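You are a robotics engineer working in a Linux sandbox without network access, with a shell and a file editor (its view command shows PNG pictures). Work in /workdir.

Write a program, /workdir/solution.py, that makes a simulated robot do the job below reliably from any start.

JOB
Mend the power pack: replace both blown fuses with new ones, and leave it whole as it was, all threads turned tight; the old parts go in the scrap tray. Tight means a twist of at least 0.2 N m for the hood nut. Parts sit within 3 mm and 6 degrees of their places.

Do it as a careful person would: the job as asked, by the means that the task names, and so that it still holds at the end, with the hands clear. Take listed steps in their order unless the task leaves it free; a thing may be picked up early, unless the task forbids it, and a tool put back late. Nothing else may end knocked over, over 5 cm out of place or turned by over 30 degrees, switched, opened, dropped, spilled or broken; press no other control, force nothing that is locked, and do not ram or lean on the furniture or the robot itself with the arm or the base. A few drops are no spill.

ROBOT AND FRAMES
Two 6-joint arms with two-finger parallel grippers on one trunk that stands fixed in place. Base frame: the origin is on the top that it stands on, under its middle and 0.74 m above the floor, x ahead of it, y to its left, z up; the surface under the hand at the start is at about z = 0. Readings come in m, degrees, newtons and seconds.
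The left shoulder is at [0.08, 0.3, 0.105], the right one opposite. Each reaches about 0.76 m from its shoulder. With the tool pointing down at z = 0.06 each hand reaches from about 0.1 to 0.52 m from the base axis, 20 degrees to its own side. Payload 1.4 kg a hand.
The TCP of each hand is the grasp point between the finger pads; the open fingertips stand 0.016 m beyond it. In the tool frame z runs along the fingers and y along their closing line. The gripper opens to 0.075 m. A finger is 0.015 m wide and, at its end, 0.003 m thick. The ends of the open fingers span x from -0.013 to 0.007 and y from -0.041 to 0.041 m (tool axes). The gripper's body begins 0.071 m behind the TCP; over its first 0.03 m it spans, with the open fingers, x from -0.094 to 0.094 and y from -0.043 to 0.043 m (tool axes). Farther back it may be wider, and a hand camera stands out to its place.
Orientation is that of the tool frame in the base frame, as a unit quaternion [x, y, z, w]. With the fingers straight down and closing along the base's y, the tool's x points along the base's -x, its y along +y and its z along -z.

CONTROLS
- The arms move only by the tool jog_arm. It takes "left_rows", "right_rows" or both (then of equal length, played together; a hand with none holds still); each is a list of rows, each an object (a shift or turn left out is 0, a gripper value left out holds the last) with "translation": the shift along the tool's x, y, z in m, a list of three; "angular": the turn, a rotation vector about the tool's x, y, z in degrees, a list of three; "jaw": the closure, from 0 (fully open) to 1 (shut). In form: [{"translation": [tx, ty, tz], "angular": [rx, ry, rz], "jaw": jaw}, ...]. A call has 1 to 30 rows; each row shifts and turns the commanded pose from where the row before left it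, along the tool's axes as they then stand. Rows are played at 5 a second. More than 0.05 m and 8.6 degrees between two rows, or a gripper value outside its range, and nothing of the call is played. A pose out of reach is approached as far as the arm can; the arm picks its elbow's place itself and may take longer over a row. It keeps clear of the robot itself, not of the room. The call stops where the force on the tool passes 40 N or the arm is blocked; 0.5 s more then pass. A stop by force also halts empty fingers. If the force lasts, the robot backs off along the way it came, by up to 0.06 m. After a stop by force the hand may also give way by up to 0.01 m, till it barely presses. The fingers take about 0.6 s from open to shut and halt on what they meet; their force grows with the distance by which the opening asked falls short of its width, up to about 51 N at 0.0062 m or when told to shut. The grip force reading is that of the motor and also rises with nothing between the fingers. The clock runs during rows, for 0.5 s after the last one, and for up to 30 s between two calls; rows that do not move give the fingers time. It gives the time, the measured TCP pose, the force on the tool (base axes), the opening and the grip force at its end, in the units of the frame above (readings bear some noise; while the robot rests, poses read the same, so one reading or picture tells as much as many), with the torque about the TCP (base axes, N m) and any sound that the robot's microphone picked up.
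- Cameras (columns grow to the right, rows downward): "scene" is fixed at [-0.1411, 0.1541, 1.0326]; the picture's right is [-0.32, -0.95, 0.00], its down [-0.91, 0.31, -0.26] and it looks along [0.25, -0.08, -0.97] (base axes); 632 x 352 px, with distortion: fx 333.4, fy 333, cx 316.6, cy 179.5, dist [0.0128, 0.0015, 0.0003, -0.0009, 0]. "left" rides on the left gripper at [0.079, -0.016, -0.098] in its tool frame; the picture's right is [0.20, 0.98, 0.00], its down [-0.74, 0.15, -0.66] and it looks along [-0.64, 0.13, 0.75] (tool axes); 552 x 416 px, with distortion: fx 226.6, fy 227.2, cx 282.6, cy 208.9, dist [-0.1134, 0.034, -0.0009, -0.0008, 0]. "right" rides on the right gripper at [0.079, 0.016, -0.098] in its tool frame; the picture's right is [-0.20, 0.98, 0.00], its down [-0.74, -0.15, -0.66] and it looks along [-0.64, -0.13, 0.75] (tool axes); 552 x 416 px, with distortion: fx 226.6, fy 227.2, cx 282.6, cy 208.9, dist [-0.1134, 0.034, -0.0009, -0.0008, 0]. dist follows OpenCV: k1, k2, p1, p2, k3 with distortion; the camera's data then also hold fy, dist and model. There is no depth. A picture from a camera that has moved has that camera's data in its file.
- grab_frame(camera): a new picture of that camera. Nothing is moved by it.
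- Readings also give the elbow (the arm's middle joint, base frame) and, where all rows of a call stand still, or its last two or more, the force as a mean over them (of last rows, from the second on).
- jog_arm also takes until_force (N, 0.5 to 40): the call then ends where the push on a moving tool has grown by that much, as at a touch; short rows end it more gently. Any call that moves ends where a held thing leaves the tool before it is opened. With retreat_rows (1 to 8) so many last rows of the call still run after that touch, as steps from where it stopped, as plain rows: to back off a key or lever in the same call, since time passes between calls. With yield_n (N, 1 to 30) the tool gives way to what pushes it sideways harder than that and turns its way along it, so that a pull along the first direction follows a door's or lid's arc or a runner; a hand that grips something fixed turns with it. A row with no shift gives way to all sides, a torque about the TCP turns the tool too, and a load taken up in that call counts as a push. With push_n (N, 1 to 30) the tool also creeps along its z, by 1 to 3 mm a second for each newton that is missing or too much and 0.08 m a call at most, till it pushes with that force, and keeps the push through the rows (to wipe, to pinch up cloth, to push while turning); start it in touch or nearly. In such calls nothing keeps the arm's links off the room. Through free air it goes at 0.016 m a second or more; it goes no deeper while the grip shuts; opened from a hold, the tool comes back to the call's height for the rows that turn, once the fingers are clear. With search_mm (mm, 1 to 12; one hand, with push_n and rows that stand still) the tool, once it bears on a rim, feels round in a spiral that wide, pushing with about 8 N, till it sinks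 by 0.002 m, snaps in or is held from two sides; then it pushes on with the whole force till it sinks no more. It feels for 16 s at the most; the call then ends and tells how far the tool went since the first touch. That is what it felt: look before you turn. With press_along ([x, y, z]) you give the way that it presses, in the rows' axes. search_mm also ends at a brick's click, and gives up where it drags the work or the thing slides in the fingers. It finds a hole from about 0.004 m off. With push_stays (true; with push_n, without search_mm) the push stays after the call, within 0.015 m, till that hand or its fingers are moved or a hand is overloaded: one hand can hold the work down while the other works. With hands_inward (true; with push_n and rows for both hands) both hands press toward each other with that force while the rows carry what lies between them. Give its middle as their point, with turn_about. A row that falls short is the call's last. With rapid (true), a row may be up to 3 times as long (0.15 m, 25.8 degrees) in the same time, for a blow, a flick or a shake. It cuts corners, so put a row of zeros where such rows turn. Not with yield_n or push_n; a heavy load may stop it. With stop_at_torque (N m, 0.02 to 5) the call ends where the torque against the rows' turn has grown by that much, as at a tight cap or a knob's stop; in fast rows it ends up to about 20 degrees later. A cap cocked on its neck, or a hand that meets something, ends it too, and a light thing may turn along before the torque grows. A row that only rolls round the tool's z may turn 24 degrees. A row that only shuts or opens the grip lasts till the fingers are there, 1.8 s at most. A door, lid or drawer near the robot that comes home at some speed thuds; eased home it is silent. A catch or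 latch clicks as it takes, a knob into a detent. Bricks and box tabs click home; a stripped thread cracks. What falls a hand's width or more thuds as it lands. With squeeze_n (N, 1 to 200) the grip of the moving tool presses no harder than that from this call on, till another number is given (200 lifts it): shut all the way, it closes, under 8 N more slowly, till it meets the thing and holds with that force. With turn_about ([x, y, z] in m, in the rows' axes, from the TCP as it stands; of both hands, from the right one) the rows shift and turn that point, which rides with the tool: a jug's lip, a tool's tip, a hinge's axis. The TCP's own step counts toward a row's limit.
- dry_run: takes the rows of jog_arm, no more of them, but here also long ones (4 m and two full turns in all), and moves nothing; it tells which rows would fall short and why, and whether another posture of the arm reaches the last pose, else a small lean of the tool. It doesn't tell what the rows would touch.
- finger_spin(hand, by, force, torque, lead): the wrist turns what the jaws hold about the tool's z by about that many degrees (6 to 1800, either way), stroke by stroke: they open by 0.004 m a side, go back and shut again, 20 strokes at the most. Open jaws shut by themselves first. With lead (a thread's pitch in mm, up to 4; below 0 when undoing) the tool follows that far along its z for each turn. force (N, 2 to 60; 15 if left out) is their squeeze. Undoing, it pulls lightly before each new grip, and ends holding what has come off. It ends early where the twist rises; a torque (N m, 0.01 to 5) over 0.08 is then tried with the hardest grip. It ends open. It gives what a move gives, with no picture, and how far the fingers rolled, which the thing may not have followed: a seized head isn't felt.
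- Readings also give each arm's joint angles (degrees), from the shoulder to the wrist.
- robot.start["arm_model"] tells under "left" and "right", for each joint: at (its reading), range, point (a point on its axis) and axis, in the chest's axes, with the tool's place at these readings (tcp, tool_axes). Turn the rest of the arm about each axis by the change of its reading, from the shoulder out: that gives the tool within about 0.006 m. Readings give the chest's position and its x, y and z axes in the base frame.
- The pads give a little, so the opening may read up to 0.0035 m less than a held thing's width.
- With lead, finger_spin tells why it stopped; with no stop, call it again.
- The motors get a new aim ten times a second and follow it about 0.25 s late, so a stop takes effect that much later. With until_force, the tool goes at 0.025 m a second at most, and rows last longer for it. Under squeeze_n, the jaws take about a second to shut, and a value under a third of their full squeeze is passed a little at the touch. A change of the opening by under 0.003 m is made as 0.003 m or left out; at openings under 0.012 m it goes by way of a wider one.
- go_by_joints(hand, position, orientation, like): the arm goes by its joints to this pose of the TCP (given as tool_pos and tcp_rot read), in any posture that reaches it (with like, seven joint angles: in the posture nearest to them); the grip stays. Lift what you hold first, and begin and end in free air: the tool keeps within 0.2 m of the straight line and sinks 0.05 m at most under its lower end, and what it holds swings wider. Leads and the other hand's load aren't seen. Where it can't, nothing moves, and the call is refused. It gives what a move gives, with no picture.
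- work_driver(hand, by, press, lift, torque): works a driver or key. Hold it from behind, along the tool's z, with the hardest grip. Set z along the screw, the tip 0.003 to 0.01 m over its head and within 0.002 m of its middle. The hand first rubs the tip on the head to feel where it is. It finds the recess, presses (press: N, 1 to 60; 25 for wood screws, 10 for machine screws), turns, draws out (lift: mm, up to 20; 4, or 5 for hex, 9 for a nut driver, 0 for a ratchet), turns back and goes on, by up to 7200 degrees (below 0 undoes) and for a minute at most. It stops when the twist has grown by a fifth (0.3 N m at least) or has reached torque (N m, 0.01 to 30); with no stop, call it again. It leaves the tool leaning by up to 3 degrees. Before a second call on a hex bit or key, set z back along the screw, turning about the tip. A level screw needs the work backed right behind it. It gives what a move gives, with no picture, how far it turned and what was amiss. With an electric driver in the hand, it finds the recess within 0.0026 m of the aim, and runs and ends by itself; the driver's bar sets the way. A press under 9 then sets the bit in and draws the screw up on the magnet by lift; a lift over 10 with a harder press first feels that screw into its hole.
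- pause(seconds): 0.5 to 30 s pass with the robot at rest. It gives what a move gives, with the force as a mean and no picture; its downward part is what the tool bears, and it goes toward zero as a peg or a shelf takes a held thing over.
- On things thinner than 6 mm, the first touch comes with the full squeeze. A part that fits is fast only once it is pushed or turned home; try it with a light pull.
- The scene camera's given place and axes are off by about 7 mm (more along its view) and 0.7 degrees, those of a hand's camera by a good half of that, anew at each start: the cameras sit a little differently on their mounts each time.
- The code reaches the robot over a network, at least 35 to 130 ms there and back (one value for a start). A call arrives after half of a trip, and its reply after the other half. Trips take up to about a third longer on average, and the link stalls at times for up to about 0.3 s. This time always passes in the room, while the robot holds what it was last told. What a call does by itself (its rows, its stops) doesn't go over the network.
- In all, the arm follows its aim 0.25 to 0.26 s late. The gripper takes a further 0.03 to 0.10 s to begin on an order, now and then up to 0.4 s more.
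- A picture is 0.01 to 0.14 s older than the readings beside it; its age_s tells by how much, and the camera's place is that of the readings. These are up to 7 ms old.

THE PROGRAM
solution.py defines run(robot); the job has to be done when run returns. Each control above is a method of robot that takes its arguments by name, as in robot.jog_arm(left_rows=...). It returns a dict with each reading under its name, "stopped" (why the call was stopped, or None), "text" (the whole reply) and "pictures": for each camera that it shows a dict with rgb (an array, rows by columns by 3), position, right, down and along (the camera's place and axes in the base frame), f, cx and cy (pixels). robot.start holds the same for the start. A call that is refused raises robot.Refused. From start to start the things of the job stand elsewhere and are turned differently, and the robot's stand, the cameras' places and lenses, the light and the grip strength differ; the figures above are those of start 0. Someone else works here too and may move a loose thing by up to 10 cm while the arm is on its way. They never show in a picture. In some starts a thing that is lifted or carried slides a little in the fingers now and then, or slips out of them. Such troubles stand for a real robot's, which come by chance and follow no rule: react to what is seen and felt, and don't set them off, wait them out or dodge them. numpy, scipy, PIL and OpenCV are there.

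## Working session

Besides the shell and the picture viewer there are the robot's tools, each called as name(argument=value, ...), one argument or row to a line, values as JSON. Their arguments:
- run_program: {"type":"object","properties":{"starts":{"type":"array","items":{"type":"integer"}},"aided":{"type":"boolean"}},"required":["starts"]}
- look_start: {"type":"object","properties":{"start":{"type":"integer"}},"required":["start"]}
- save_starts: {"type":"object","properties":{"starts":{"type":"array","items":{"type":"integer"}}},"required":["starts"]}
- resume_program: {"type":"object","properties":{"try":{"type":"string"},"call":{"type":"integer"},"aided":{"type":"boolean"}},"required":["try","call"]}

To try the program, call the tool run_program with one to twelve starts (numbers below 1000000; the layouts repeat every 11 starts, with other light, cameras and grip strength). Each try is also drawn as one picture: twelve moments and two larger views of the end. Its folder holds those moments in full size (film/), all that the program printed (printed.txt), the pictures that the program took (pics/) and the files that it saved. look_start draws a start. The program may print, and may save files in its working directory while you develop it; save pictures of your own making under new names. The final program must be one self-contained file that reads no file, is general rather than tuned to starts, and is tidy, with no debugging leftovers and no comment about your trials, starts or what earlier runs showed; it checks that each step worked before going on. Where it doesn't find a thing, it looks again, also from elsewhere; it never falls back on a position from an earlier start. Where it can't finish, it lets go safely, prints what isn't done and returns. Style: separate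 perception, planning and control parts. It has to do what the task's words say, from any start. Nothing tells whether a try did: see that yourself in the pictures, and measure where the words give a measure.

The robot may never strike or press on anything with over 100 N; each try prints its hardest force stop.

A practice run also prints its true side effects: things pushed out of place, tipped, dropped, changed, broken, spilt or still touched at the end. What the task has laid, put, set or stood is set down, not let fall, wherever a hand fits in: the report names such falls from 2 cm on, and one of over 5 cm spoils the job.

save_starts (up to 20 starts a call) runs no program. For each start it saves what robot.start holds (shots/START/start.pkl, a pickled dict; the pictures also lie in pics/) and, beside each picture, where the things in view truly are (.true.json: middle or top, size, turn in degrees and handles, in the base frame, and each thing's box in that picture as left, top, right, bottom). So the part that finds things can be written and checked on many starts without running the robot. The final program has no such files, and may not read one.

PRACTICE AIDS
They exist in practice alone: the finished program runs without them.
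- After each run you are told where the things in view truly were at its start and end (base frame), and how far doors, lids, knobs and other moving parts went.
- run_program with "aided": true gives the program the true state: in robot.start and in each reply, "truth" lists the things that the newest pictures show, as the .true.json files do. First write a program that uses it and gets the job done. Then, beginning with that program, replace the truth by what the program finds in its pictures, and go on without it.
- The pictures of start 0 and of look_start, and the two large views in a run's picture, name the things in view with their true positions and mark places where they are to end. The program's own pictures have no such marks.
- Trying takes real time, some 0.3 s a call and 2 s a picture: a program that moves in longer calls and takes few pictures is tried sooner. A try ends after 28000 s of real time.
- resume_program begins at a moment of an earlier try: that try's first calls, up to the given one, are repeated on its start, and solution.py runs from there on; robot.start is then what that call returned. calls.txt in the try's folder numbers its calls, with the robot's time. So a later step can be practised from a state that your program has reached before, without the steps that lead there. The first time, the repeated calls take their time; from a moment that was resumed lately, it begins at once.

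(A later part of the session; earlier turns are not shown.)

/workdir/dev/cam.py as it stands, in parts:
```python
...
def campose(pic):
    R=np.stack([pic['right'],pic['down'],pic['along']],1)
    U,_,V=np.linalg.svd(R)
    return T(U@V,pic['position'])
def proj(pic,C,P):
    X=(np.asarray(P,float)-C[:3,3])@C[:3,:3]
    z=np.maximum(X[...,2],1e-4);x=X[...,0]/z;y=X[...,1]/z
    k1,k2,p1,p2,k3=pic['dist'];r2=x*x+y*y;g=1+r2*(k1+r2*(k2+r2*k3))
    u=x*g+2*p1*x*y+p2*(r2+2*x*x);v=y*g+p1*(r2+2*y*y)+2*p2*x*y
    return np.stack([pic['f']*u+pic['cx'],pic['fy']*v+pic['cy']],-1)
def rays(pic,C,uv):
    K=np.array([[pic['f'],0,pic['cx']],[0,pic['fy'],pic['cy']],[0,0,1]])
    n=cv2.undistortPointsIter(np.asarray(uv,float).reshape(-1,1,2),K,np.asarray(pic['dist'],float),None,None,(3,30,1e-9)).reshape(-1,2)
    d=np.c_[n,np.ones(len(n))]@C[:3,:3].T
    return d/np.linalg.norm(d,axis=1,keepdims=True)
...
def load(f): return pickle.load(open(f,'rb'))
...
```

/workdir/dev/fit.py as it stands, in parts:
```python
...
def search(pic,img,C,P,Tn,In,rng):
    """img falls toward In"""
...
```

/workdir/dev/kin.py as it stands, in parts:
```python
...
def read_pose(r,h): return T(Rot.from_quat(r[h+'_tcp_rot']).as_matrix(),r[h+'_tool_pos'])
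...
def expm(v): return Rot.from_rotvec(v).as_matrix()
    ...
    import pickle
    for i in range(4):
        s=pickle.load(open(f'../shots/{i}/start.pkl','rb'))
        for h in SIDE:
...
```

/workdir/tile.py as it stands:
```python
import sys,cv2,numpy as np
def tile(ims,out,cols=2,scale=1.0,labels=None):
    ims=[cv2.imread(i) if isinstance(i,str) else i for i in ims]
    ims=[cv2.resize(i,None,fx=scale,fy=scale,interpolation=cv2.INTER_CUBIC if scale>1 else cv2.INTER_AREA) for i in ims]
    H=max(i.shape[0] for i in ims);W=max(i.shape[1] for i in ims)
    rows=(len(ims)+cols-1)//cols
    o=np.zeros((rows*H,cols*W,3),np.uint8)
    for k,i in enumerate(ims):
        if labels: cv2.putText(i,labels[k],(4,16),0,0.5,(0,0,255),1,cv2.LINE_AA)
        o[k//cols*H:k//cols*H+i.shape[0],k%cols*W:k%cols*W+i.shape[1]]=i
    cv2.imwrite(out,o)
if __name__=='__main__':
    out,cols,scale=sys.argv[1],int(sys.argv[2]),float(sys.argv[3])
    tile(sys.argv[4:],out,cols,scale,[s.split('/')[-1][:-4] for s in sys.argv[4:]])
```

View /workdir/tmp/a.png

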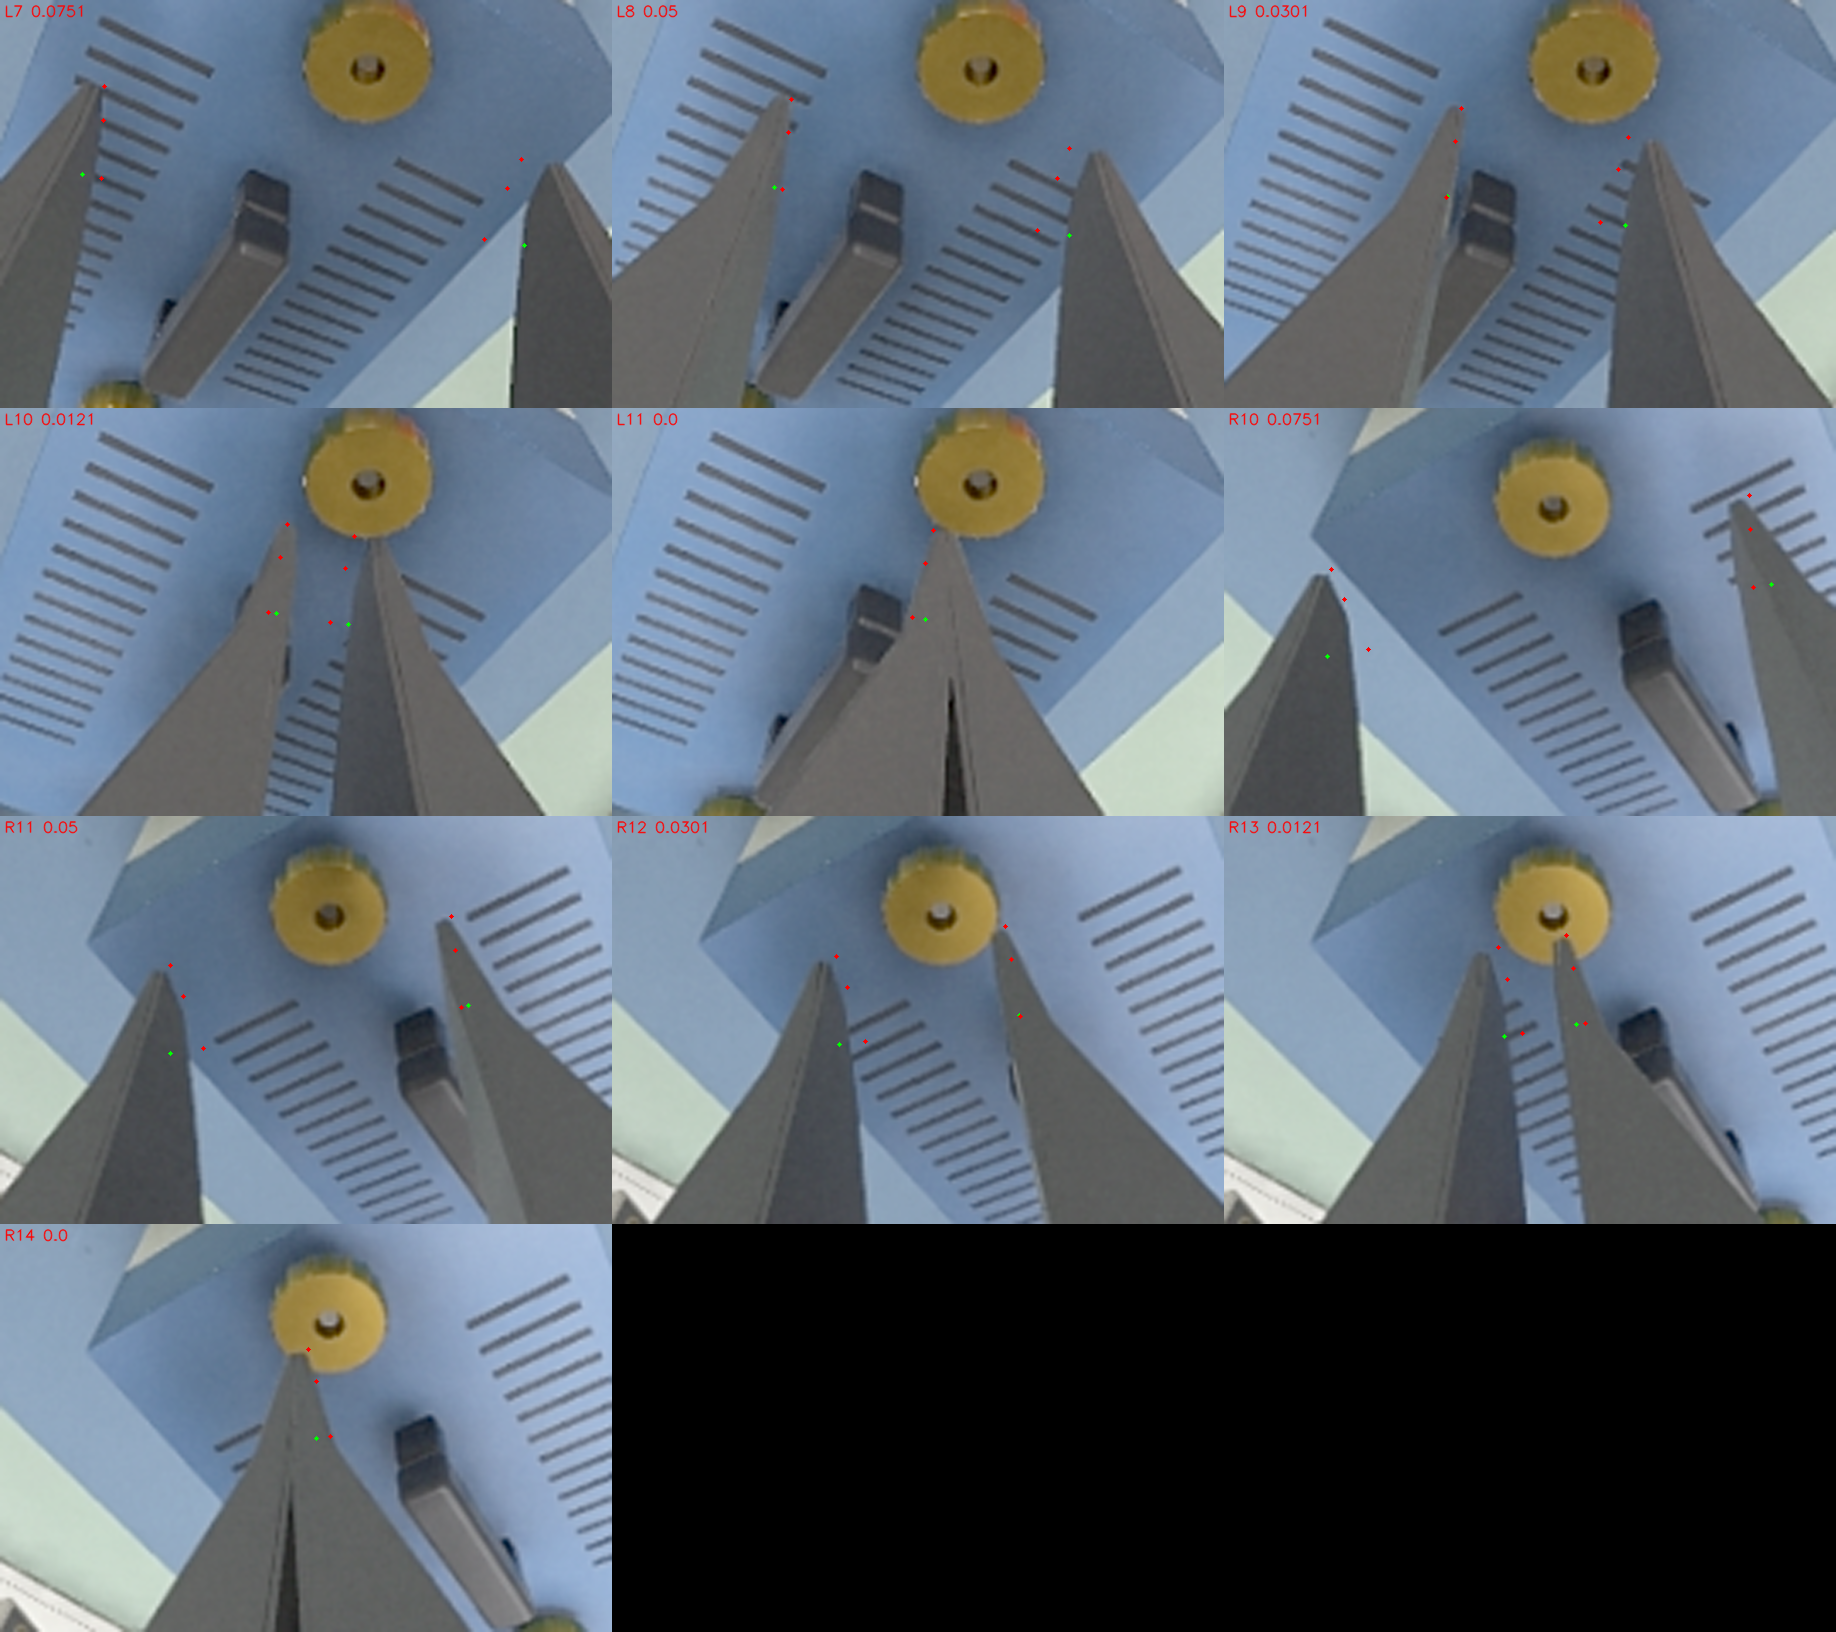

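View /workdir/tmp/b.png

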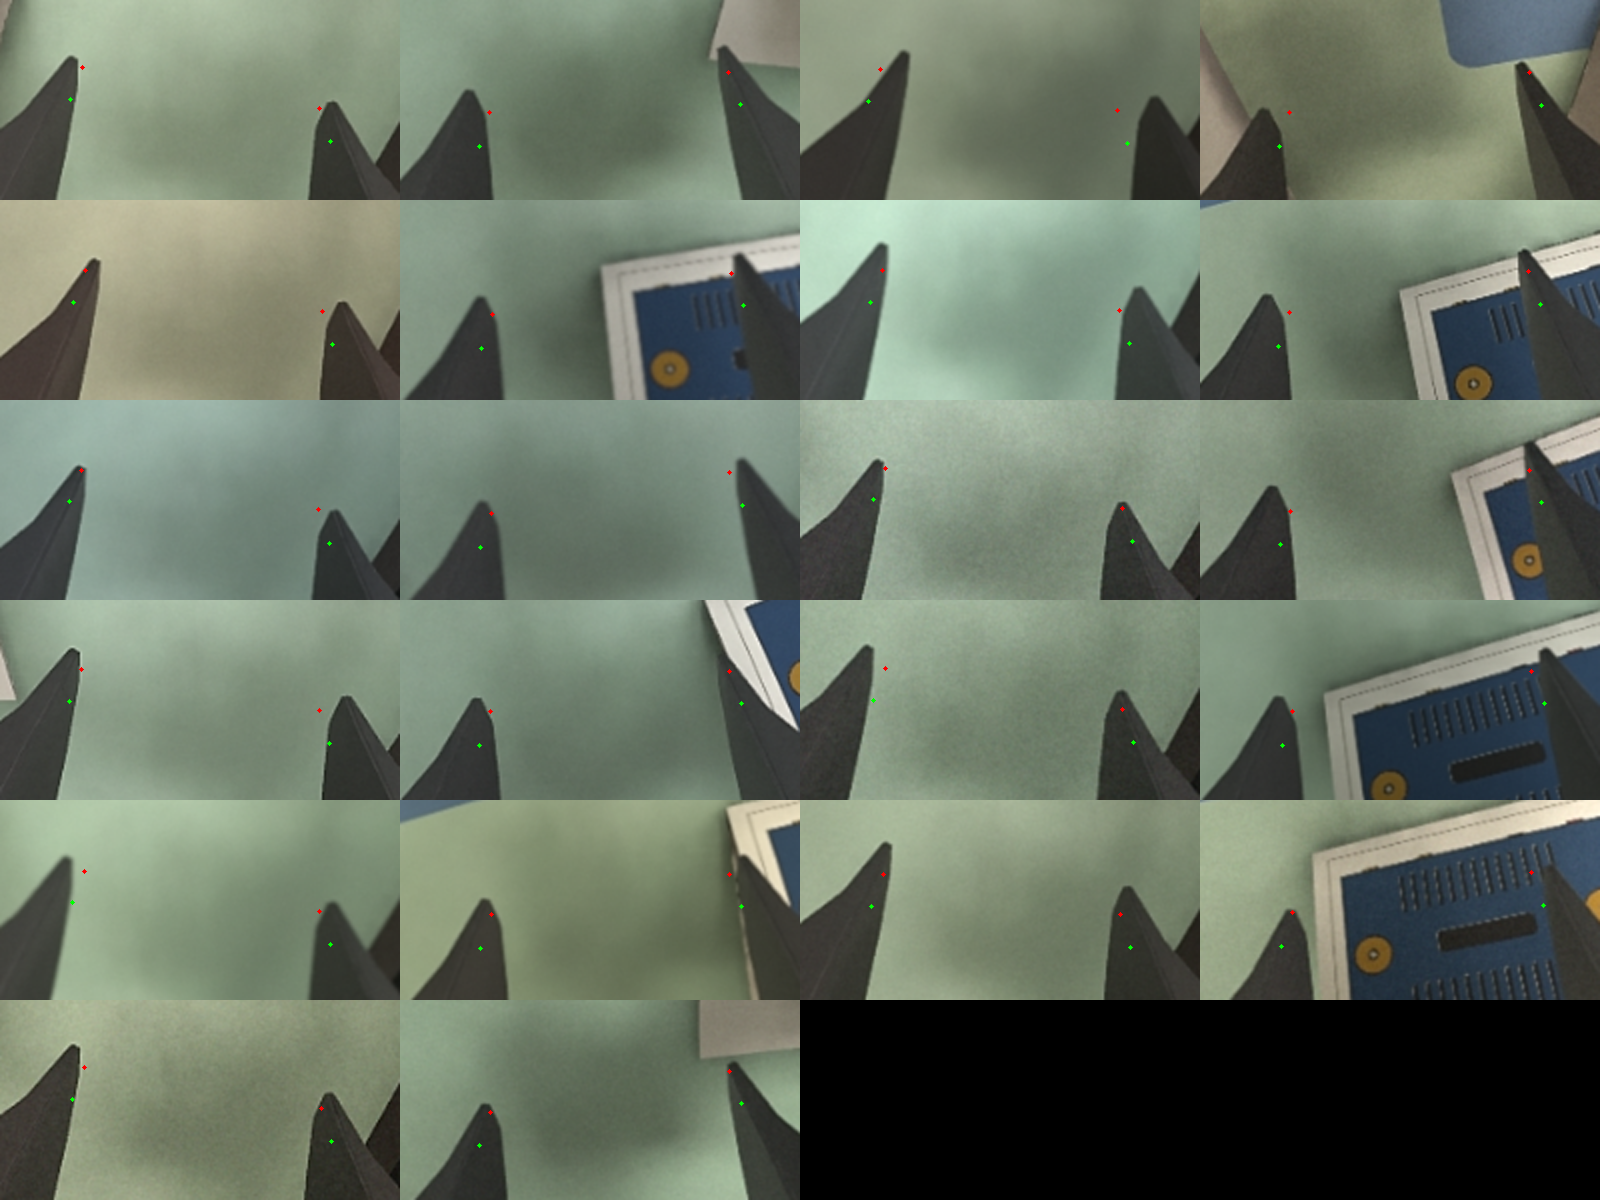

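```bash
cd /workdir/dev; python3 -c "
from cam import *
ims=[];lab=[]
for n in ['L7','L9']:
    d=load(f'../runs/004_start6/{n}.pkl');p=d['pic'];h=d['h'];w=d['r'][h+'_grip_width']
    im=p['rgb'][150:400,60:490,::-1].astype(float);im=(255*np.clip(im/150,0,1)**0.7).astype(np.uint8)
    im=cv2.resize(im,None,fx=4,fy=4,interpolation=cv2.INTER_CUBIC)
    for x in range(60,490,20):
        for y in range(160,400,20):
            cv2.circle(im,(int((x-60+.5)*4),int((y-150+.5)*4)),1,(0,255,255),-1)
            if x==60: cv2.putText(im,str(y),(0,(y-150)*4),0,.45,(0,0,255),1)
        cv2.putText(im,str(x),((x-60)*4-10,30),0,.45,(0,0,255),1)
    ims.append(im)
tile(ims,'../tmp/a.png',1,1)
"
```

```text
(no output)
```

View /workdir/tmp/a.png

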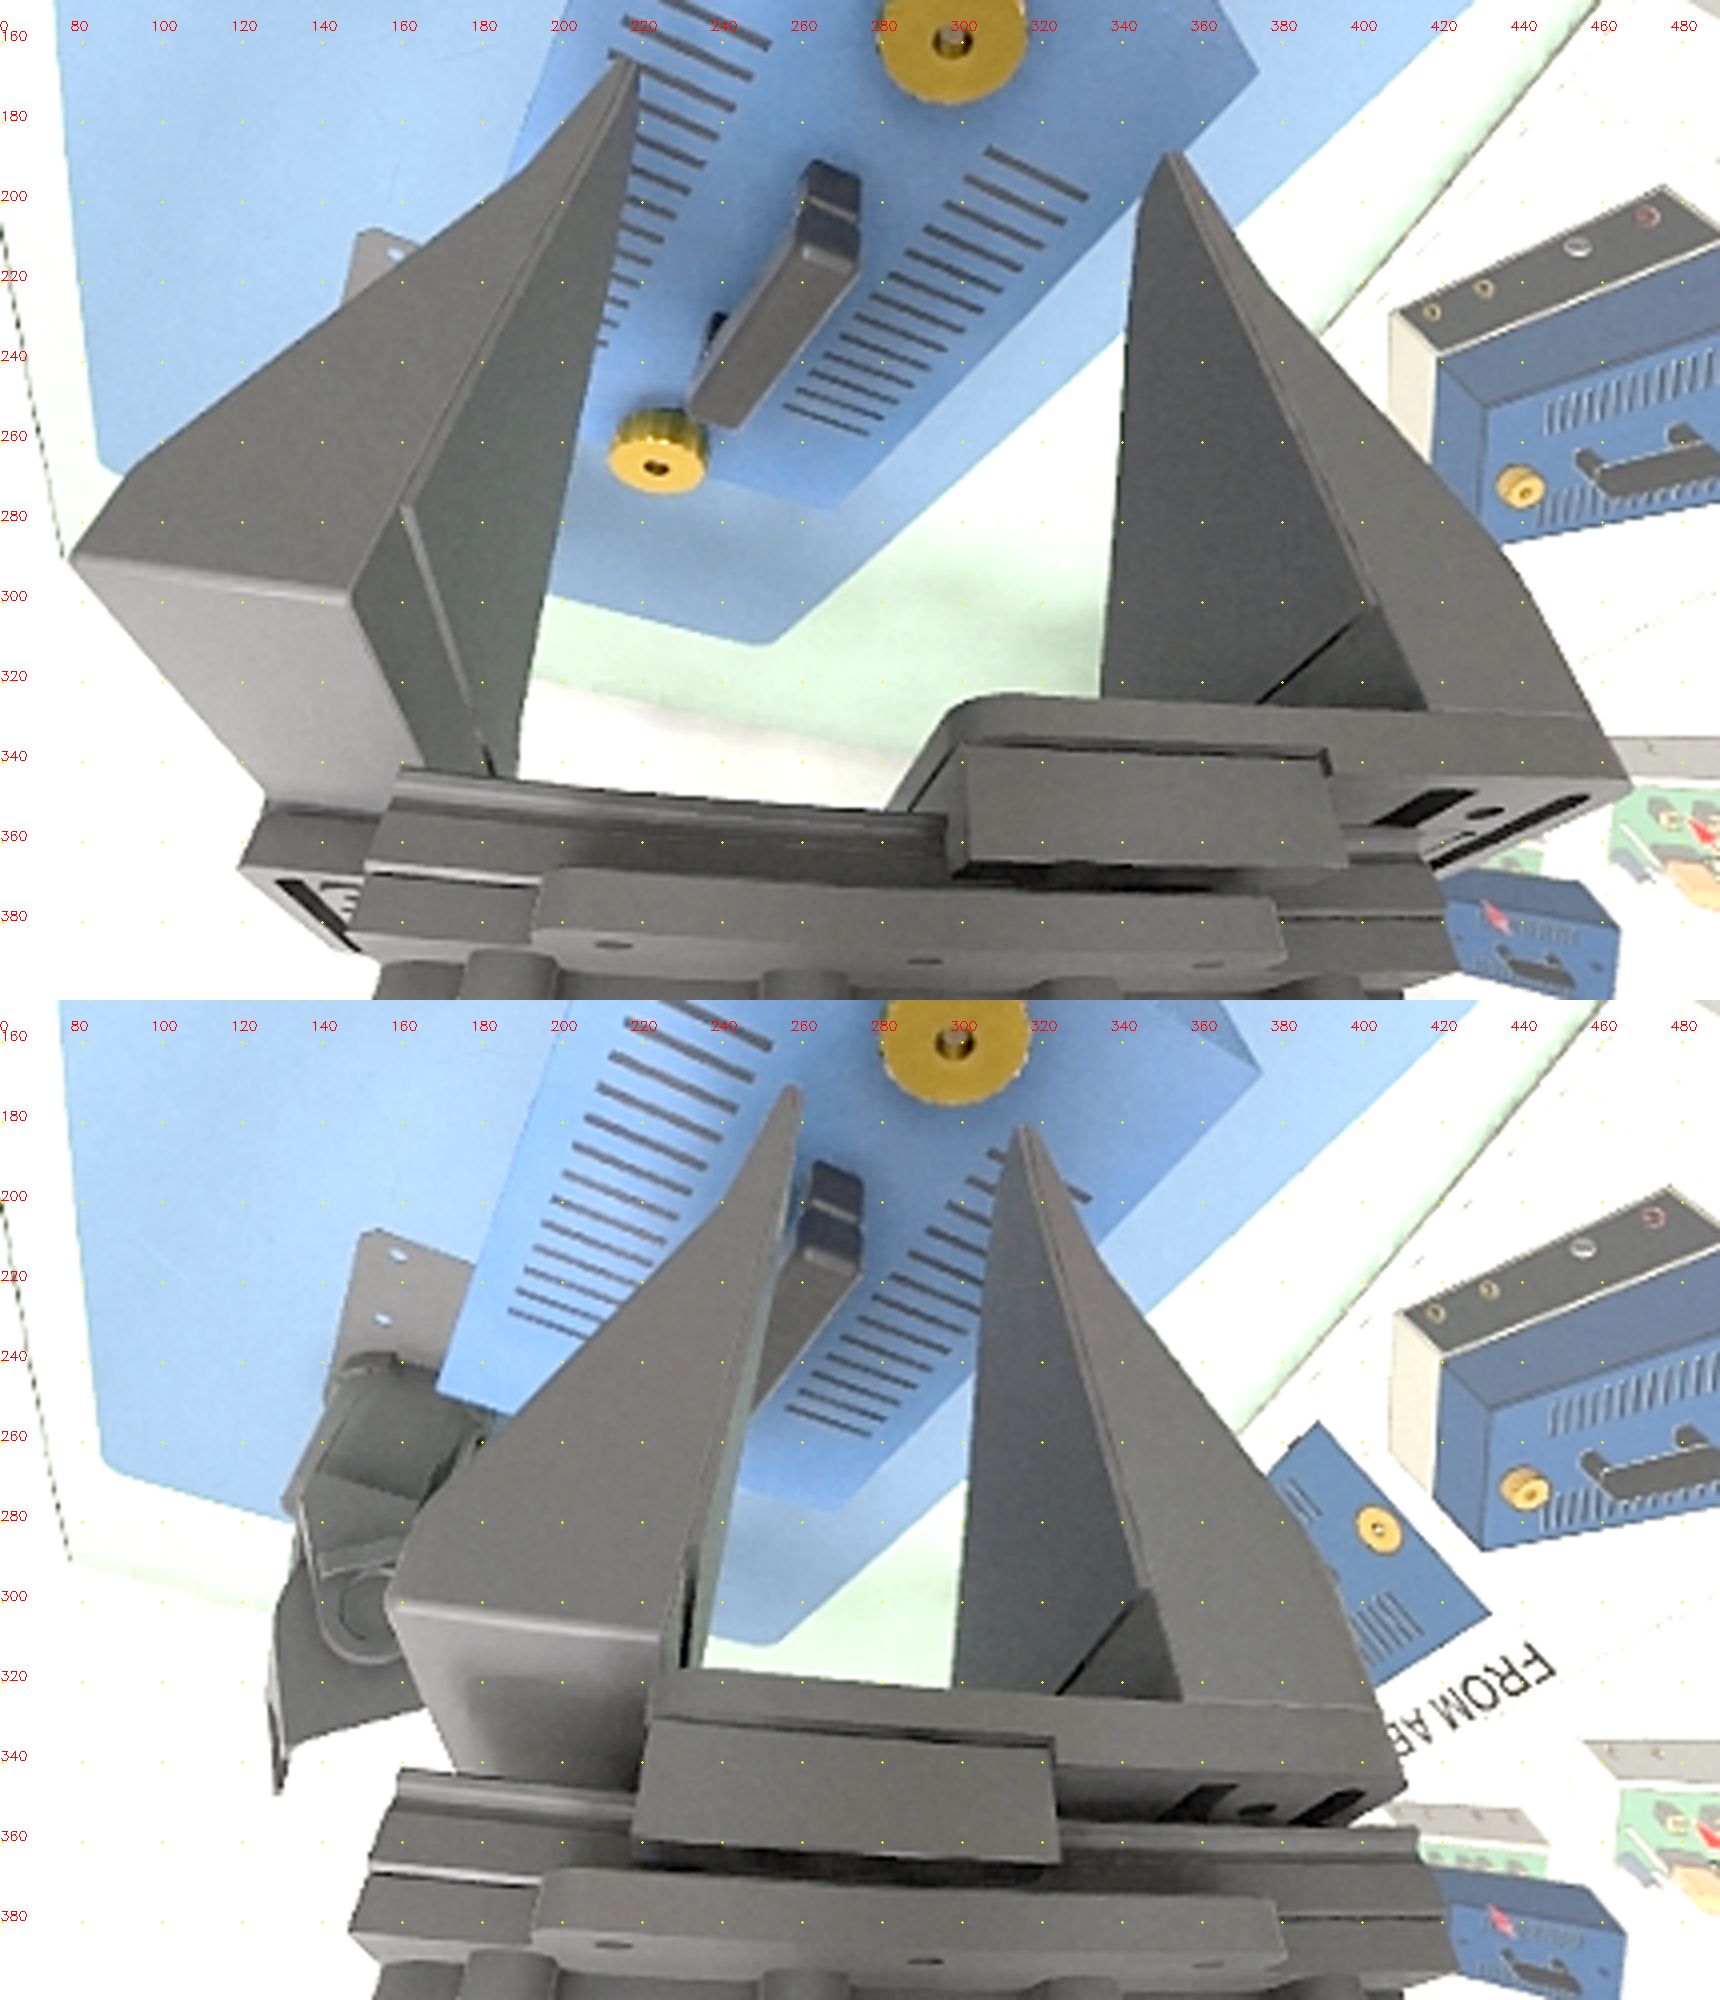

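save_starts(
  starts=[11,12,13,14,15,16,17,18,19,20,21,22,23,24,25,26,27,28,29,30],
)

```text
shots/11: start.pkl, pics/000_scene.true.json, pics/000_right.true.json, pics/000_left.true.json
shots/12: start.pkl, pics/000_scene.true.json, pics/000_right.true.json, pics/000_left.true.json
shots/13: start.pkl, pics/000_scene.true.json, pics/000_right.true.json, pics/000_left.true.json
shots/14: start.pkl, pics/000_scene.true.json, pics/000_right.true.json, pics/000_left.true.json
shots/15: start.pkl, pics/000_scene.true.json, pics/000_right.true.json, pics/000_left.true.json
shots/16: start.pkl, pics/000_scene.true.json, pics/000_right.true.json, pics/000_left.true.json
shots/17: start.pkl, pics/000_scene.true.json, pics/000_right.true.json, pics/000_left.true.json
shots/18: start.pkl, pics/000_scene.true.json, pics/000_right.true.json, pics/000_left.true.json
shots/19: start.pkl, pics/000_scene.true.json, pics/000_right.true.json, pics/000_left.true.json
shots/20: start.pkl, pics/000_scene.true.json, pics/000_right.true.json, pics/000_left.true.json
shots/21: start.pkl, pics/000_scene.true.json, pics/000_right.true.json, pics/000_left.true.json
shots/22: start.pkl, pics/000_scene.true.json, pics/000_right.true.json, pics/000_left.true.json
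shots/23: start.pkl, pics/000_scene.true.json, pics/000_right.true.json, pics/000_left.true.json
shots/24: start.pkl, pics/000_scene.true.json, pics/000_right.true.json, pics/000_left.true.json
shots/25: start.pkl, pics/000_scene.true.json, pics/000_right.true.json, pics/000_left.true.json
shots/26: start.pkl, pics/000_scene.true.json, pics/000_right.true.json, pics/000_left.true.json
shots/27: start.pkl, pics/000_scene.true.json, pics/000_right.true.json, pics/000_left.true.json
shots/28: start.pkl, pics/000_scene.true.json, pics/000_right.true.json, pics/000_left.true.json
shots/29: start.pkl, pics/000_scene.true.json, pics/000_right.true.json, pics/000_left.true.json
shots/30: start.pkl, pics/000_scene.true.json, pics/000_right.true.json, pics/000_left.true.json
```

save_starts(
  starts=[31,32,33,34,35,36,37,38,39,40,41,42,43,44,45,46,47,48,49,50],
)

```text
shots/31: start.pkl, pics/000_scene.true.json, pics/000_right.true.json, pics/000_left.true.json
shots/32: start.pkl, pics/000_scene.true.json, pics/000_right.true.json, pics/000_left.true.json
shots/33: start.pkl, pics/000_scene.true.json, pics/000_right.true.json, pics/000_left.true.json
shots/34: start.pkl, pics/000_scene.true.json, pics/000_right.true.json, pics/000_left.true.json
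shots/35: start.pkl, pics/000_scene.true.json, pics/000_right.true.json, pics/000_left.true.json
shots/36: start.pkl, pics/000_scene.true.json, pics/000_right.true.json, pics/000_left.true.json
shots/37: start.pkl, pics/000_scene.true.json, pics/000_right.true.json, pics/000_left.true.json
shots/38: start.pkl, pics/000_scene.true.json, pics/000_right.true.json, pics/000_left.true.json
shots/39: start.pkl, pics/000_scene.true.json, pics/000_right.true.json, pics/000_left.true.json
shots/40: start.pkl, pics/000_scene.true.json, pics/000_right.true.json, pics/000_left.true.json
shots/41: start.pkl, pics/000_scene.true.json, pics/000_right.true.json, pics/000_left.true.json
shots/42: start.pkl, pics/000_scene.true.json, pics/000_right.true.json, pics/000_left.true.json
shots/43: start.pkl, pics/000_scene.true.json, pics/000_right.true.json, pics/000_left.true.json
shots/44: start.pkl, pics/000_scene.true.json, pics/000_right.true.json, pics/000_left.true.json
shots/45: start.pkl, pics/000_scene.true.json, pics/000_right.true.json, pics/000_left.true.json
shots/46: start.pkl, pics/000_scene.true.json, pics/000_right.true.json, pics/000_left.true.json
shots/47: start.pkl, pics/000_scene.true.json, pics/000_right.true.json, pics/000_left.true.json
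shots/48: start.pkl, pics/000_scene.true.json, pics/000_right.true.json, pics/000_left.true.json
shots/49: start.pkl, pics/000_scene.true.json, pics/000_right.true.json, pics/000_left.true.json
shots/50: start.pkl, pics/000_scene.true.json, pics/000_right.true.json, pics/000_left.true.json
```

```bash
cd /workdir/dev; cat > finger.py <<'EOF'
from fit import *
import glob
from scipy.sparse import lil_matrix
views=[]
for i in range(51):
    s=load(f'../shots/{i}/start.pkl')
    for h in SIDE: views.append(dict(g=(i,h),p=s['pictures'][h],w=s[h+'_grip_width'],K=inv(read_pose(s,h))@campose(s['pictures'][h])))
for n in ['L7','L8','L9','L10','R10','R11','R12','R13']:
    d=load(f'../runs/004_start6/{n}.pkl');h=d['h']
    views.append(dict(g=(6,h),p=d['pic'],w=d['r'][h+'_grip_width'],K=inv(read_pose(d['r'],h))@campose(d['pic'])))
Km={h:T(Rot.from_matrix([v['K'][:3,:3] for v in views if v['g'][1]==h]).mean().as_matrix(),np.mean([v['K'][:3,3] for v in views if v['g'][1]==h],0)) for h in SIDE}
print(Km)
groups=sorted({v['g'] for v in views});gi={g:i for i,g in enumerate(groups)}
def mount(h,x): return T(expm(np.radians(x[3:]))@Km[h][:3,:3],Km[h][:3,3]+x[:3]*1e-3)
def place(V,s,w): return V*[1,s,1]+[0,s*w/2,0]
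# manual start
obs={'tipo':[(213.5,164.5),(255,171),(355,188.5),(317.5,182)],'tipi':[(219,165.5),(259.5,172),(350,187.5),(313.5,181.5)],'knee':[(190,194),(238,203),(377,222),(336,217)],'sh':[(93,266),(162,279),(436,289),(386,279)]}
p=views[-8]['p']
def r0(x):
    K=mount('left',np.r_[x[:3],0,0,0]);V=x[3:].reshape(-1,3)*1e-3;r=[]
    for v,o in zip(V,obs.values()):
        for (s,w),u in zip([(-1,.075),(-1,.03),(1,.075),(1,.03)],o): r.append(proj(p,K,place(v,s,w))-u)
    return np.r_[np.concatenate(r),x[0]+5,x[2]-5]
r=least_squares(r0,np.r_[0,0,0,[7,3,16,7,0,16,5,5,0,-10,20,-50]]);print(r.x,r.fun)
K=mount('left',np.r_[r.x[:3],0,0,0]);V=r.x[3:].reshape(-1,3)*1e-3
def ony(u,y):
    d=rays(p,K,[u])[0];return K[:3,3]+d*(y-K[1,3])/d[1]
V=np.vstack([V,ony((345,200),.0375)-[0,.0375,0],ony((334.5,318),.0375)-[0,.0375,0]]);print(V*1e3)
# tipo,tipi,knee,sh,farTip,farLow
SEG=[(1,0,2,.25,.75,[0,0,-1]),(0,2,8,.12,.8,[0,-1,0]),(2,3,14,.1,.92,[0,-1,0]),(4,5,14,.1,.95,[0,1,0]),(1,4,3,.3,.8,[0,1,0])]
def samples(V,w,K):
    P=[];Tn=[];In=[];ids=[]
    for s in (1,-1):
        for k,(a,b,n,t0,t1,i) in enumerate(SEG):
            if k>=3 and s*(K[1,3]-s*w/2)>-0.012: continue
            A,B=place(V[a],s,w),place(V[b],s,w)
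            for t in np.linspace(t0,t1,n):
                P.append(A+(B-A)*t);Tn.append((B-A)/np.linalg.norm(B-A));In.append(np.array(i)*[1,s,1]);ids.append((a,b,t,s))
    return np.array(P),np.array(Tn),np.array(In,float),np.array(ids)
X=np.zeros((len(groups),6))
for v in views: v['img']=cv2.GaussianBlur(v['p']['rgb'].astype(np.float32).max(2),(0,0),0.6)
def track(v,x,rngs):
    h=v['g'][1]
    for rng in rngs:
        K=mount(h,x);P,Tn,In,ids=samples(V,v['w'],K)
        m,n,b=search(v['p'],v['img'],K,P,Tn,In,rng);ok=b>4
        f=lambda y:np.r_[((proj(v['p'],mount(h,y),P[ok])-m[ok])*n[ok]).sum(1),y/np.array([5,5,5,.4,.4,.4])*.3]
        r=least_squares(f,x,loss='cauchy',f_scale=0.1*rng+.1);x=r.x
    v['o']=(ids[ok],m[ok],n[ok]);v['res']=r.fun[:-6];return x
for it in range(3):
    for v in views:
        g=gi[v['g']];x=track(v,X[g],(25,12,6,3) if it==0 and v['w']>.07 else (3,2))
        if v['w']>.07:X[g]=x
    V0=V.copy();sig=np.tile([3,3,3,.3,.3,.3],len(groups))
    def res(z):
        Vv=V0+z[:18].reshape(-1,3)*1e-3;r=[]
        for v in views:
            ids,m,n=v['o'];a,b=ids[:,0].astype(int),ids[:,1].astype(int);t=ids[:,2:3];s=ids[:,3]
            P=Vv[a]*(1-t)+Vv[b]*t;P[:,1]=s*(P[:,1]+v['w']/2);g=gi[v['g']]
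            r.append(((proj(v['p'],mount(v['g'][1],z[18+6*g:24+6*g]),P)-m)*n).sum(1)/.25)
        return np.concatenate(r+[z[18:]/sig,z[:18]/2])
    N=sum(len(v['o'][1]) for v in views);S=lil_matrix((N+len(sig)+18,18+len(sig)),dtype=int);k=0
    for v in views:
        n=len(v['o'][1]);g=gi[v['g']];S[k:k+n,:18]=1;S[k:k+n,18+6*g:24+6*g]=1;k+=n
    for j in range(len(sig)):S[N+j,18+j]=1
    for j in range(18):S[N+len(sig)+j,j]=1
    from scipy.optimize._numdiff import approx_derivative
    z=np.r_[np.zeros(18),X.ravel()]
    for k in range(6):
        f=res(z);J=approx_derivative(res,z,method='2-point',abs_step=1e-4,sparsity=S).toarray();w=np.ones(len(f));w[:N]=1/(1+(f[:N]/1.5)**2)
        z=z-np.linalg.solve(J.T@(J*w[:,None]),J.T@(w*f))
    V=V0+z[:18].reshape(-1,3)*1e-3;X=z[18:].reshape(-1,6)
    print(it,np.median(abs(res(z)[:N]))*.25);print(V*1e3)
    for h in SIDE:
        Y=np.array([X[gi[g]] for g in groups if g[1]==h]);print(h,Y.mean(0),Y.std(0),'in cam',(Y[:,:3]@Km[h][:3,:3]).std(0),X[gi[(6,h)]])
print(np.round([np.median(abs(v['res'])) for v in views],2))
pickle.dump((V,Km,{g:X[gi[g]] for g in groups}),open('finger.p','wb'))
EOF
python3 finger.py
```

```text
{'left': array([[ 0.203 , -0.7383, -0.6432,  0.0786],
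       [ 0.9792,  0.1528,  0.1337, -0.0163],
       [-0.0004, -0.6569,  0.754 , -0.0989],
       [ 0.    ,  0.    ,  0.    ,  1.    ]]), 'right': array([[-0.2028, -0.7385, -0.643 ,  0.0785],
       [ 0.9792, -0.1528, -0.1334,  0.0163],
       [ 0.0003, -0.6567,  0.7542, -0.0973],
       [ 0.    ,  0.    ,  0.    ,  1.    ]])}
[ -5.       0.5294   5.       8.8344   1.9266   8.9305   8.1563  -0.4915   9.8878   8.8797   6.6486 -17.8055   0.9422  28.3376 -50.2083] [ -0.9627  -0.6433   0.3961   0.1044  -0.2394   0.399   -0.5729  -0.0413  -1.4436  -0.6839   0.3922   0.0007  -0.0137   0.6265  -1.3292  -0.2818  -3.0714  -0.3749
   1.0412  -1.1907  -0.1196   1.3756  -2.6472  -0.4218   5.0254  -7.082    0.6055 -10.4442  -1.0269   7.6741   3.4591  14.4329  -0.       0.    ]
[[  8.8344   1.9266   8.9305]
 [  8.1563  -0.4915   9.8878]
 [  8.8797   6.6486 -17.8055]
 [  0.9422  28.3376 -50.2083]
 [ -0.6396   0.       9.9726]
 [-42.345    0.     -42.315 ]]
0 0.16927418507385628
[[  5.1115   2.5776  15.9307]
 [  3.5244   0.6249  17.5849]
 [  4.6945   7.6706 -11.6155]
 [ 11.0978  -4.5133   5.2074]
 [ -7.3015  -0.4991  14.8195]
 [-51.3285   1.5336 -35.7658]]
left [ 2.1417  0.7627 -3.5506  0.1151 -0.2183 -0.1906] [4.1671 2.1847 6.2912 0.5678 0.3075 0.1988] in cam [2.1667 2.7659 7.0265] [-0.9142  5.0162  7.167   3.4512 -1.7903 -0.4398]
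right [-1.3463 -0.183  -0.3185 -0.1603  0.1808  0.0087] [3.6686 2.4997 3.9227 0.2466 0.204  0.3173] in cam [2.486  1.8489 5.0493] [ 1.3908  2.1071 -3.7246 -0.2305 -0.212  -0.1276]
1 0.12163493137082088
[[  5.2891   2.3331  16.8866]
 [  3.4363   0.2385  18.538 ]
 [  4.3744   7.0078  -6.2817]
 [ 13.5157  -7.0778  14.3592]
 [ -7.6977  -0.7138  15.387 ]
 [-50.6082   2.0055 -31.8793]]
left [ 1.177   0.9565 -2.1525 -0.0263 -0.0758  0.1061] [3.5225 2.1022 6.1527 0.3351 0.3469 0.2973] in cam [2.0003 2.9846 6.4633] [ 0.7251  4.8133  9.6011  2.0268 -2.3381  0.6413]
right [-1.2878  0.0724  1.2327 -0.0224  0.0613  0.0449] [3.6298 2.4905 4.1334 0.2165 0.1774 0.2925] in cam [2.4092 1.7692 5.2467] [ 0.8703  3.1605 -2.4333  0.0384 -0.1534  0.2339]
2 0.11406292935627427
[[  5.4105   2.3618  17.0275]
 [  3.5698   0.2387  18.6257]
 [  5.0562   5.8847  -1.4837]
 [ 12.6545  -5.6635  17.8607]
 [ -7.6482  -0.6933  15.2409]
 [-49.9242   1.9674 -31.4535]]
left [ 0.9802  0.7576 -1.6298 -0.0694 -0.0454  0.0915] [3.2577 2.0355 5.599  0.1492 0.1586 0.2629] in cam [1.8683 2.7981 5.8979] [-1.2403  1.2333  3.5654 -0.0361 -0.8126  0.2485]
right [-1.0159  0.1345  1.2412 -0.0063  0.0404  0.0591] [3.7829 2.5192 4.2189 0.2054 0.1856 0.2656] in cam [2.4496 1.83   5.3951] [ 1.2382  2.8175 -2.5204 -0.0592 -0.1938  0.1347]
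[0.15 0.13 0.14 0.14 0.17 0.23 0.15 0.15 0.11 0.15 0.15 0.15 0.25 0.13 0.15 0.19 0.19 0.14 0.16 0.15 0.19 0.13 0.13 0.16 0.2  0.12 0.14 0.18 0.19 0.14 0.13 0.13 0.16
 0.19 0.18 0.14 0.13 0.15 0.15 0.13 0.12 0.18 0.23 0.16 0.16 0.15 0.13 0.14 0.15 0.14 0.19 0.14 0.17 0.12 0.19 0.19 0.12 0.14 0.18 0.18 0.14 0.15 0.17 0.18 0.13 0.14
 0.15 0.12 0.15 0.13 0.13 0.17 0.15 0.12 0.15 0.15 0.14 0.2  0.18 0.15 0.17 0.17 0.15 0.11 0.19 0.16 0.13 0.1  0.18 0.13 0.16 0.16 0.13 0.19 0.19 0.19 0.15 0.1  0.27
 0.15 0.09 0.14 0.33 0.49 0.35 0.47 0.15 0.14 0.22 0.17]
```

```bash
cd /workdir/dev; python3 - <<'EOF'
import re
s=open('finger.py').read()
a=s.index('# manual start');b=s.index('def samples')
s=s[:a]+'''p=views[-8]['p']
obs={'knee':[(190,194),(238,203),(377,222),(336,217)],'shA':[(93,266),(162,279)],'shB':[(436,289),(386,279)],'tipo':[(213.5,164.5),(255,171),(355,188.5),(317.5,182)]}
K=mount('left',np.array([-2,.5,3.5,0,0,0]))
for k,o in obs.items():
    for j in range(0,len(o),2):
        s=-1 if (j==0 and k!='shB') else 1
        r=least_squares(lambda v:np.r_[proj(p,K,place(v*1e-3,s,.075))-o[j],proj(p,K,place(v*1e-3,s,.03))-o[j+1]],[5,5,-10]);print(k,s,r.x,r.fun)
V=np.array([[6,2.5,15.5],[6,0,15.5],[6,5.5,-2],[6,25,-44],[-5,0,15],[-48,0,-35],[6,2.7,14],[6,5.5,-2]])*1e-3
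SEG=[(1,0,2,.3,.7,[0,0,-1]),(6,7,8,.05,.8,[0,-1,0]),(2,3,14,.15,.92,[0,-1,0]),(4,5,14,.1,.95,[0,1,0])]
'''+s[b:]
s=s.replace('z[:18]/2]','z[:18]/sv]').replace('18','24').replace("V0=V.copy();","V0=V.copy();sv=np.array([[2,.01,.3],[2,.01,.3],[3,3,.01],[3,3,.01],[3,.01,.01],[3,.01,.01],[3,3,.01],[3,3,.01]]).ravel();")
s=s.replace("range(3):\n    for v in views","range(4):\n    for v in views").replace("if it==0 and","if it<2 and")
open('finger.py','w').write(s)
EOF
python3 finger.py
```

```text
{'left': array([[ 0.203 , -0.7383, -0.6432,  0.0786],
       [ 0.9792,  0.1528,  0.1337, -0.0163],
       [-0.0004, -0.6569,  0.754 , -0.0989],
       [ 0.    ,  0.    ,  0.    ,  1.    ]]), 'right': array([[-0.2028, -0.7385, -0.643 ,  0.0785],
       [ 0.9792, -0.1528, -0.1334,  0.0163],
       [ 0.0003, -0.6567,  0.7542, -0.0973],
       [ 0.    ,  0.    ,  0.    ,  1.    ]])}
knee -1 [  6.4539   7.5464 -13.3684] [-0.1119  0.7126  0.1132 -0.723 ]
knee 1 [  7.9718  10.4169 -14.195 ] [-0.1116  0.7121  0.1073 -0.6837]
shA -1 [  6.7158  26.2321 -56.6883] [-0.2029  1.3808  0.1998 -1.4054]
shB 1 [ 13.8287  20.4475 -53.0064] [ 0.2427 -2.9445 -0.2463  2.7658]
tipo -1 [ 9.488   2.2197 10.9299] [ 0.0414 -0.2491 -0.0434  0.2527]
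tipo 1 [-12.5091   7.197  -14.5335] [ 0.1024 -0.7985 -0.1028  0.7713]Traceback (most recent call last):
  File "/workdir/dev/finger.py", line 64, in <module>
    f=res(z);J=approx_derivative(res,z,method='2-point',abs_step=1e-4,sparsity=S).toarray();w=np.ones(len(f));w[:N]=1/(1+(f[:N]/1.5)**2)
  File "/workdir/dev/finger.py", line 54, in res
    r.append(((proj(v['p'],mount(v['g'][1],z[24+6*g:24+6*g]),P)-m)*n).sum(1)/.25)
                           ~~~~~^^^^^^^^^^^^^^^^^^^^^^^^^^^^
  File "/workdir/dev/finger.py", line 14, in mount
    def mount(h,x): return T(expm(np.radians(x[3:]))@Km[h][:3,:3],Km[h][:3,3]+x[:3]*1e-3)
                             ~~~~^^^^^^^^^^^^^^^^^^^
  File "/workdir/dev/kin.py", line 54, in expm
    def expm(v): return Rot.from_rotvec(v).as_matrix()
                        ~~~~~~~~~~~~~~~^^^
  File "scipy/spatial/transform/_rotation.pyx", line 1280, in scipy.spatial.transform._rotation.Rotation.from_rotvec
ValueError: Expected `rot_vec` to have shape (3,) or (N, 3), got (0,)
```

```bash
cd /workdir/dev; python3 - <<'EOF'
s=open('finger.py').read()
s=s.replace('z[24+6*g:24+6*g]','z[24+6*g:30+6*g]').replace('24+6*g:24+6*g]=1','24+6*g:30+6*g]=1')
a=s.index("obs={'knee'");b=s.index('V=np.array([[6,2.5')
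s=s[:a]+s[b:]
s=s.replace("V=np.array([[6,2.5,15.5],[6,0,15.5],[6,5.5,-2],[6,25,-44],[-5,0,15],[-48,0,-35],[6,2.7,14],[6,5.5,-2]])*1e-3","V=np.array([[6,2.5,15.5],[6,0,15.5],[7,9,-14],[7,23,-50],[-6,0,15],[-50,0,-35],[6,2.7,14],[7,8.5,-12]])*1e-3")
s=s.replace("print(Km)\n","")
open('finger.py','w').write(s)
EOF
grep -n "24" finger.py | cut -c1-150; python3 finger.py
```

```text
43:        Vv=V0+z[:24].reshape(-1,3)*1e-3;r=[]
47:            r.append(((proj(v['p'],mount(v['g'][1],z[24+6*g:30+6*g]),P)-m)*n).sum(1)/.25)
48:        return np.concatenate(r+[z[24:]/sig,z[:24]/sv])
49:    N=sum(len(v['o'][1]) for v in views);S=lil_matrix((N+len(sig)+24,24+len(sig)),dtype=int);k=0
51:        n=len(v['o'][1]);g=gi[v['g']];S[k:k+n,:24]=1;S[k:k+n,24+6*g:30+6*g]=1;k+=n
52:    for j in range(len(sig)):S[N+j,24+j]=1
53:    for j in range(24):S[N+len(sig)+j,j]=1
55:    z=np.r_[np.zeros(24),X.ravel()]
59:    V=V0+z[:24].reshape(-1,3)*1e-3;X=z[24:].reshape(-1,6)
0 0.1482000477956369
[[  3.6125   2.499   15.7569]
 [  3.3639  -0.0005  15.59  ]
 [  5.9049   6.5116 -13.9989]
 [  7.1148  19.9398 -49.995 ]
 [-11.0146  -0.0127  14.9992]
 [-44.3037   0.0346 -35.0008]
 [  3.5623   3.2778  13.9997]
 [  4.657    6.7276 -12.0008]]
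left [ 3.0288  2.0879 -6.4954  0.794  -0.2556 -0.4786] [ 5.9538  2.3647 10.0117  0.7734  0.793   0.2585] in cam [ 2.7761  3.628  10.9729] [ 3.8514  9.6625 14.3868  5.9719 -5.4655 -0.1627]
right [-2.7076 -0.2041 -0.1671 -0.4825  0.1949  0.41  ] [3.3574 2.3359 3.7169 0.3196 0.3707 0.3693] in cam [2.4338 1.6491 4.6799] [ 0.597   0.4288 -7.1215 -1.1773  0.1795 -0.3402]
1 0.1592573886049642
[[ -0.2274   2.4987  15.7731]
 [ -0.8271  -0.0006  15.7332]
 [  5.1528   4.1237 -13.9955]
 [  7.3178  16.5041 -49.9871]
 [ -8.5531  -0.0453  14.9976]
 [-42.8911   0.0712 -35.0028]
 [  3.1508   2.0662  14.0008]
 [  4.2854   5.6243 -11.9999]]
left [  4.1001   3.7511 -12.2505   1.2625  -0.477   -0.3826] [6.594  3.08   8.2278 0.6657 0.7001 0.2643] in cam [3.9058 3.6076 9.6121] [ 4.5794 10.0278  3.8032  5.3009 -4.9468  0.1123]
right [-3.7957 -1.0159 -5.2211 -0.6958  0.2961  0.2094] [3.259  2.3161 3.6184 0.2708 0.2454 0.2447] in cam [2.4098 1.5387 4.572 ] [-1.752   2.3826 -9.6768 -0.556   0.2015  0.4564]
2 0.14011273584701045
[[  2.9585   2.4987  16.4456]
 [  1.8211  -0.0006  15.832 ]
 [  5.0499   6.2842 -13.9947]
 [  6.4001  19.6    -49.9858]
 [-11.5203  -0.0706  14.9972]
 [-46.9928   0.1023 -35.0022]
 [  3.3971   2.5334  14.0013]
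 [  4.0316   6.7347 -11.9993]]
left [ 3.9024  3.0054 -7.6552  0.6326 -0.4362 -0.1365] [7.0455 3.451  9.4895 0.764  0.8028 0.4132] in cam [ 4.2662  3.8227 10.8988] [ 4.6494 14.197  11.5873  5.8491 -5.5426  2.0055]
right [-4.0011 -0.4124  0.1389 -0.4955  0.3289  0.3513] [3.2918 2.2817 3.6258 0.2704 0.253  0.2491] in cam [2.3644 1.5824 4.5928] [-1.2672  1.989  -4.1431 -0.569  -0.0378  0.2503]
3 0.11822269362291357
[[  0.6687   2.4983  17.7976]
 [  0.0869  -0.0009  17.169 ]
 [  5.8346   5.1196 -13.9933]
 [  7.2245  18.4943 -49.9847]
 [ -9.5705  -0.1164  14.9965]
 [-44.362    0.1417 -35.0021]
 [  4.0497   2.1825  14.0018]
 [  4.8576   6.0279 -11.9987]]
left [ 3.1511  2.8247 -8.477   0.649  -0.35   -0.0794] [6.5314 3.5193 9.3055 0.7596 0.7275 0.3903] in cam [ 4.2937  3.8828 10.3983] [ 3.9994 13.5125 10.1186  5.8228 -5.0967  1.7224]
right [-3.1239 -0.6609 -2.1589 -0.5425  0.2137  0.2713] [3.2917 2.3762 3.6131 0.2626 0.247  0.2418] in cam [2.456  1.5672 4.5878] [-0.7293  2.5426 -6.4089 -0.508  -0.0749  0.5026]
[0.15 0.07 0.11 0.07 0.08 0.1  0.15 0.07 0.12 0.08 0.12 0.08 0.24 0.08 0.14 0.1  0.09 0.1  0.09 0.11 0.14 0.08 0.12 0.07 0.19 0.08 0.13 0.09 0.14 0.09 0.04 0.08 0.1
 0.11 0.12 0.07 0.12 0.1  0.13 0.11 0.11 0.09 0.14 0.07 0.13 0.08 0.15 0.08 0.09 0.1  0.13 0.14 0.1  0.08 0.1  0.13 0.11 0.09 0.12 0.1  0.1  0.1  0.07 0.11 0.14 0.08
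 0.13 0.11 0.06 0.08 0.14 0.12 0.18 0.13 0.12 0.08 0.14 0.09 0.13 0.08 0.13 0.09 0.09 0.13 0.1  0.14 0.13 0.08 0.1  0.09 0.12 0.07 0.13 0.1  0.15 0.12 0.08 0.08 0.12
 0.11 0.13 0.09 0.26 0.36 0.49 0.32 0.07 0.11 0.08 0.11]
```

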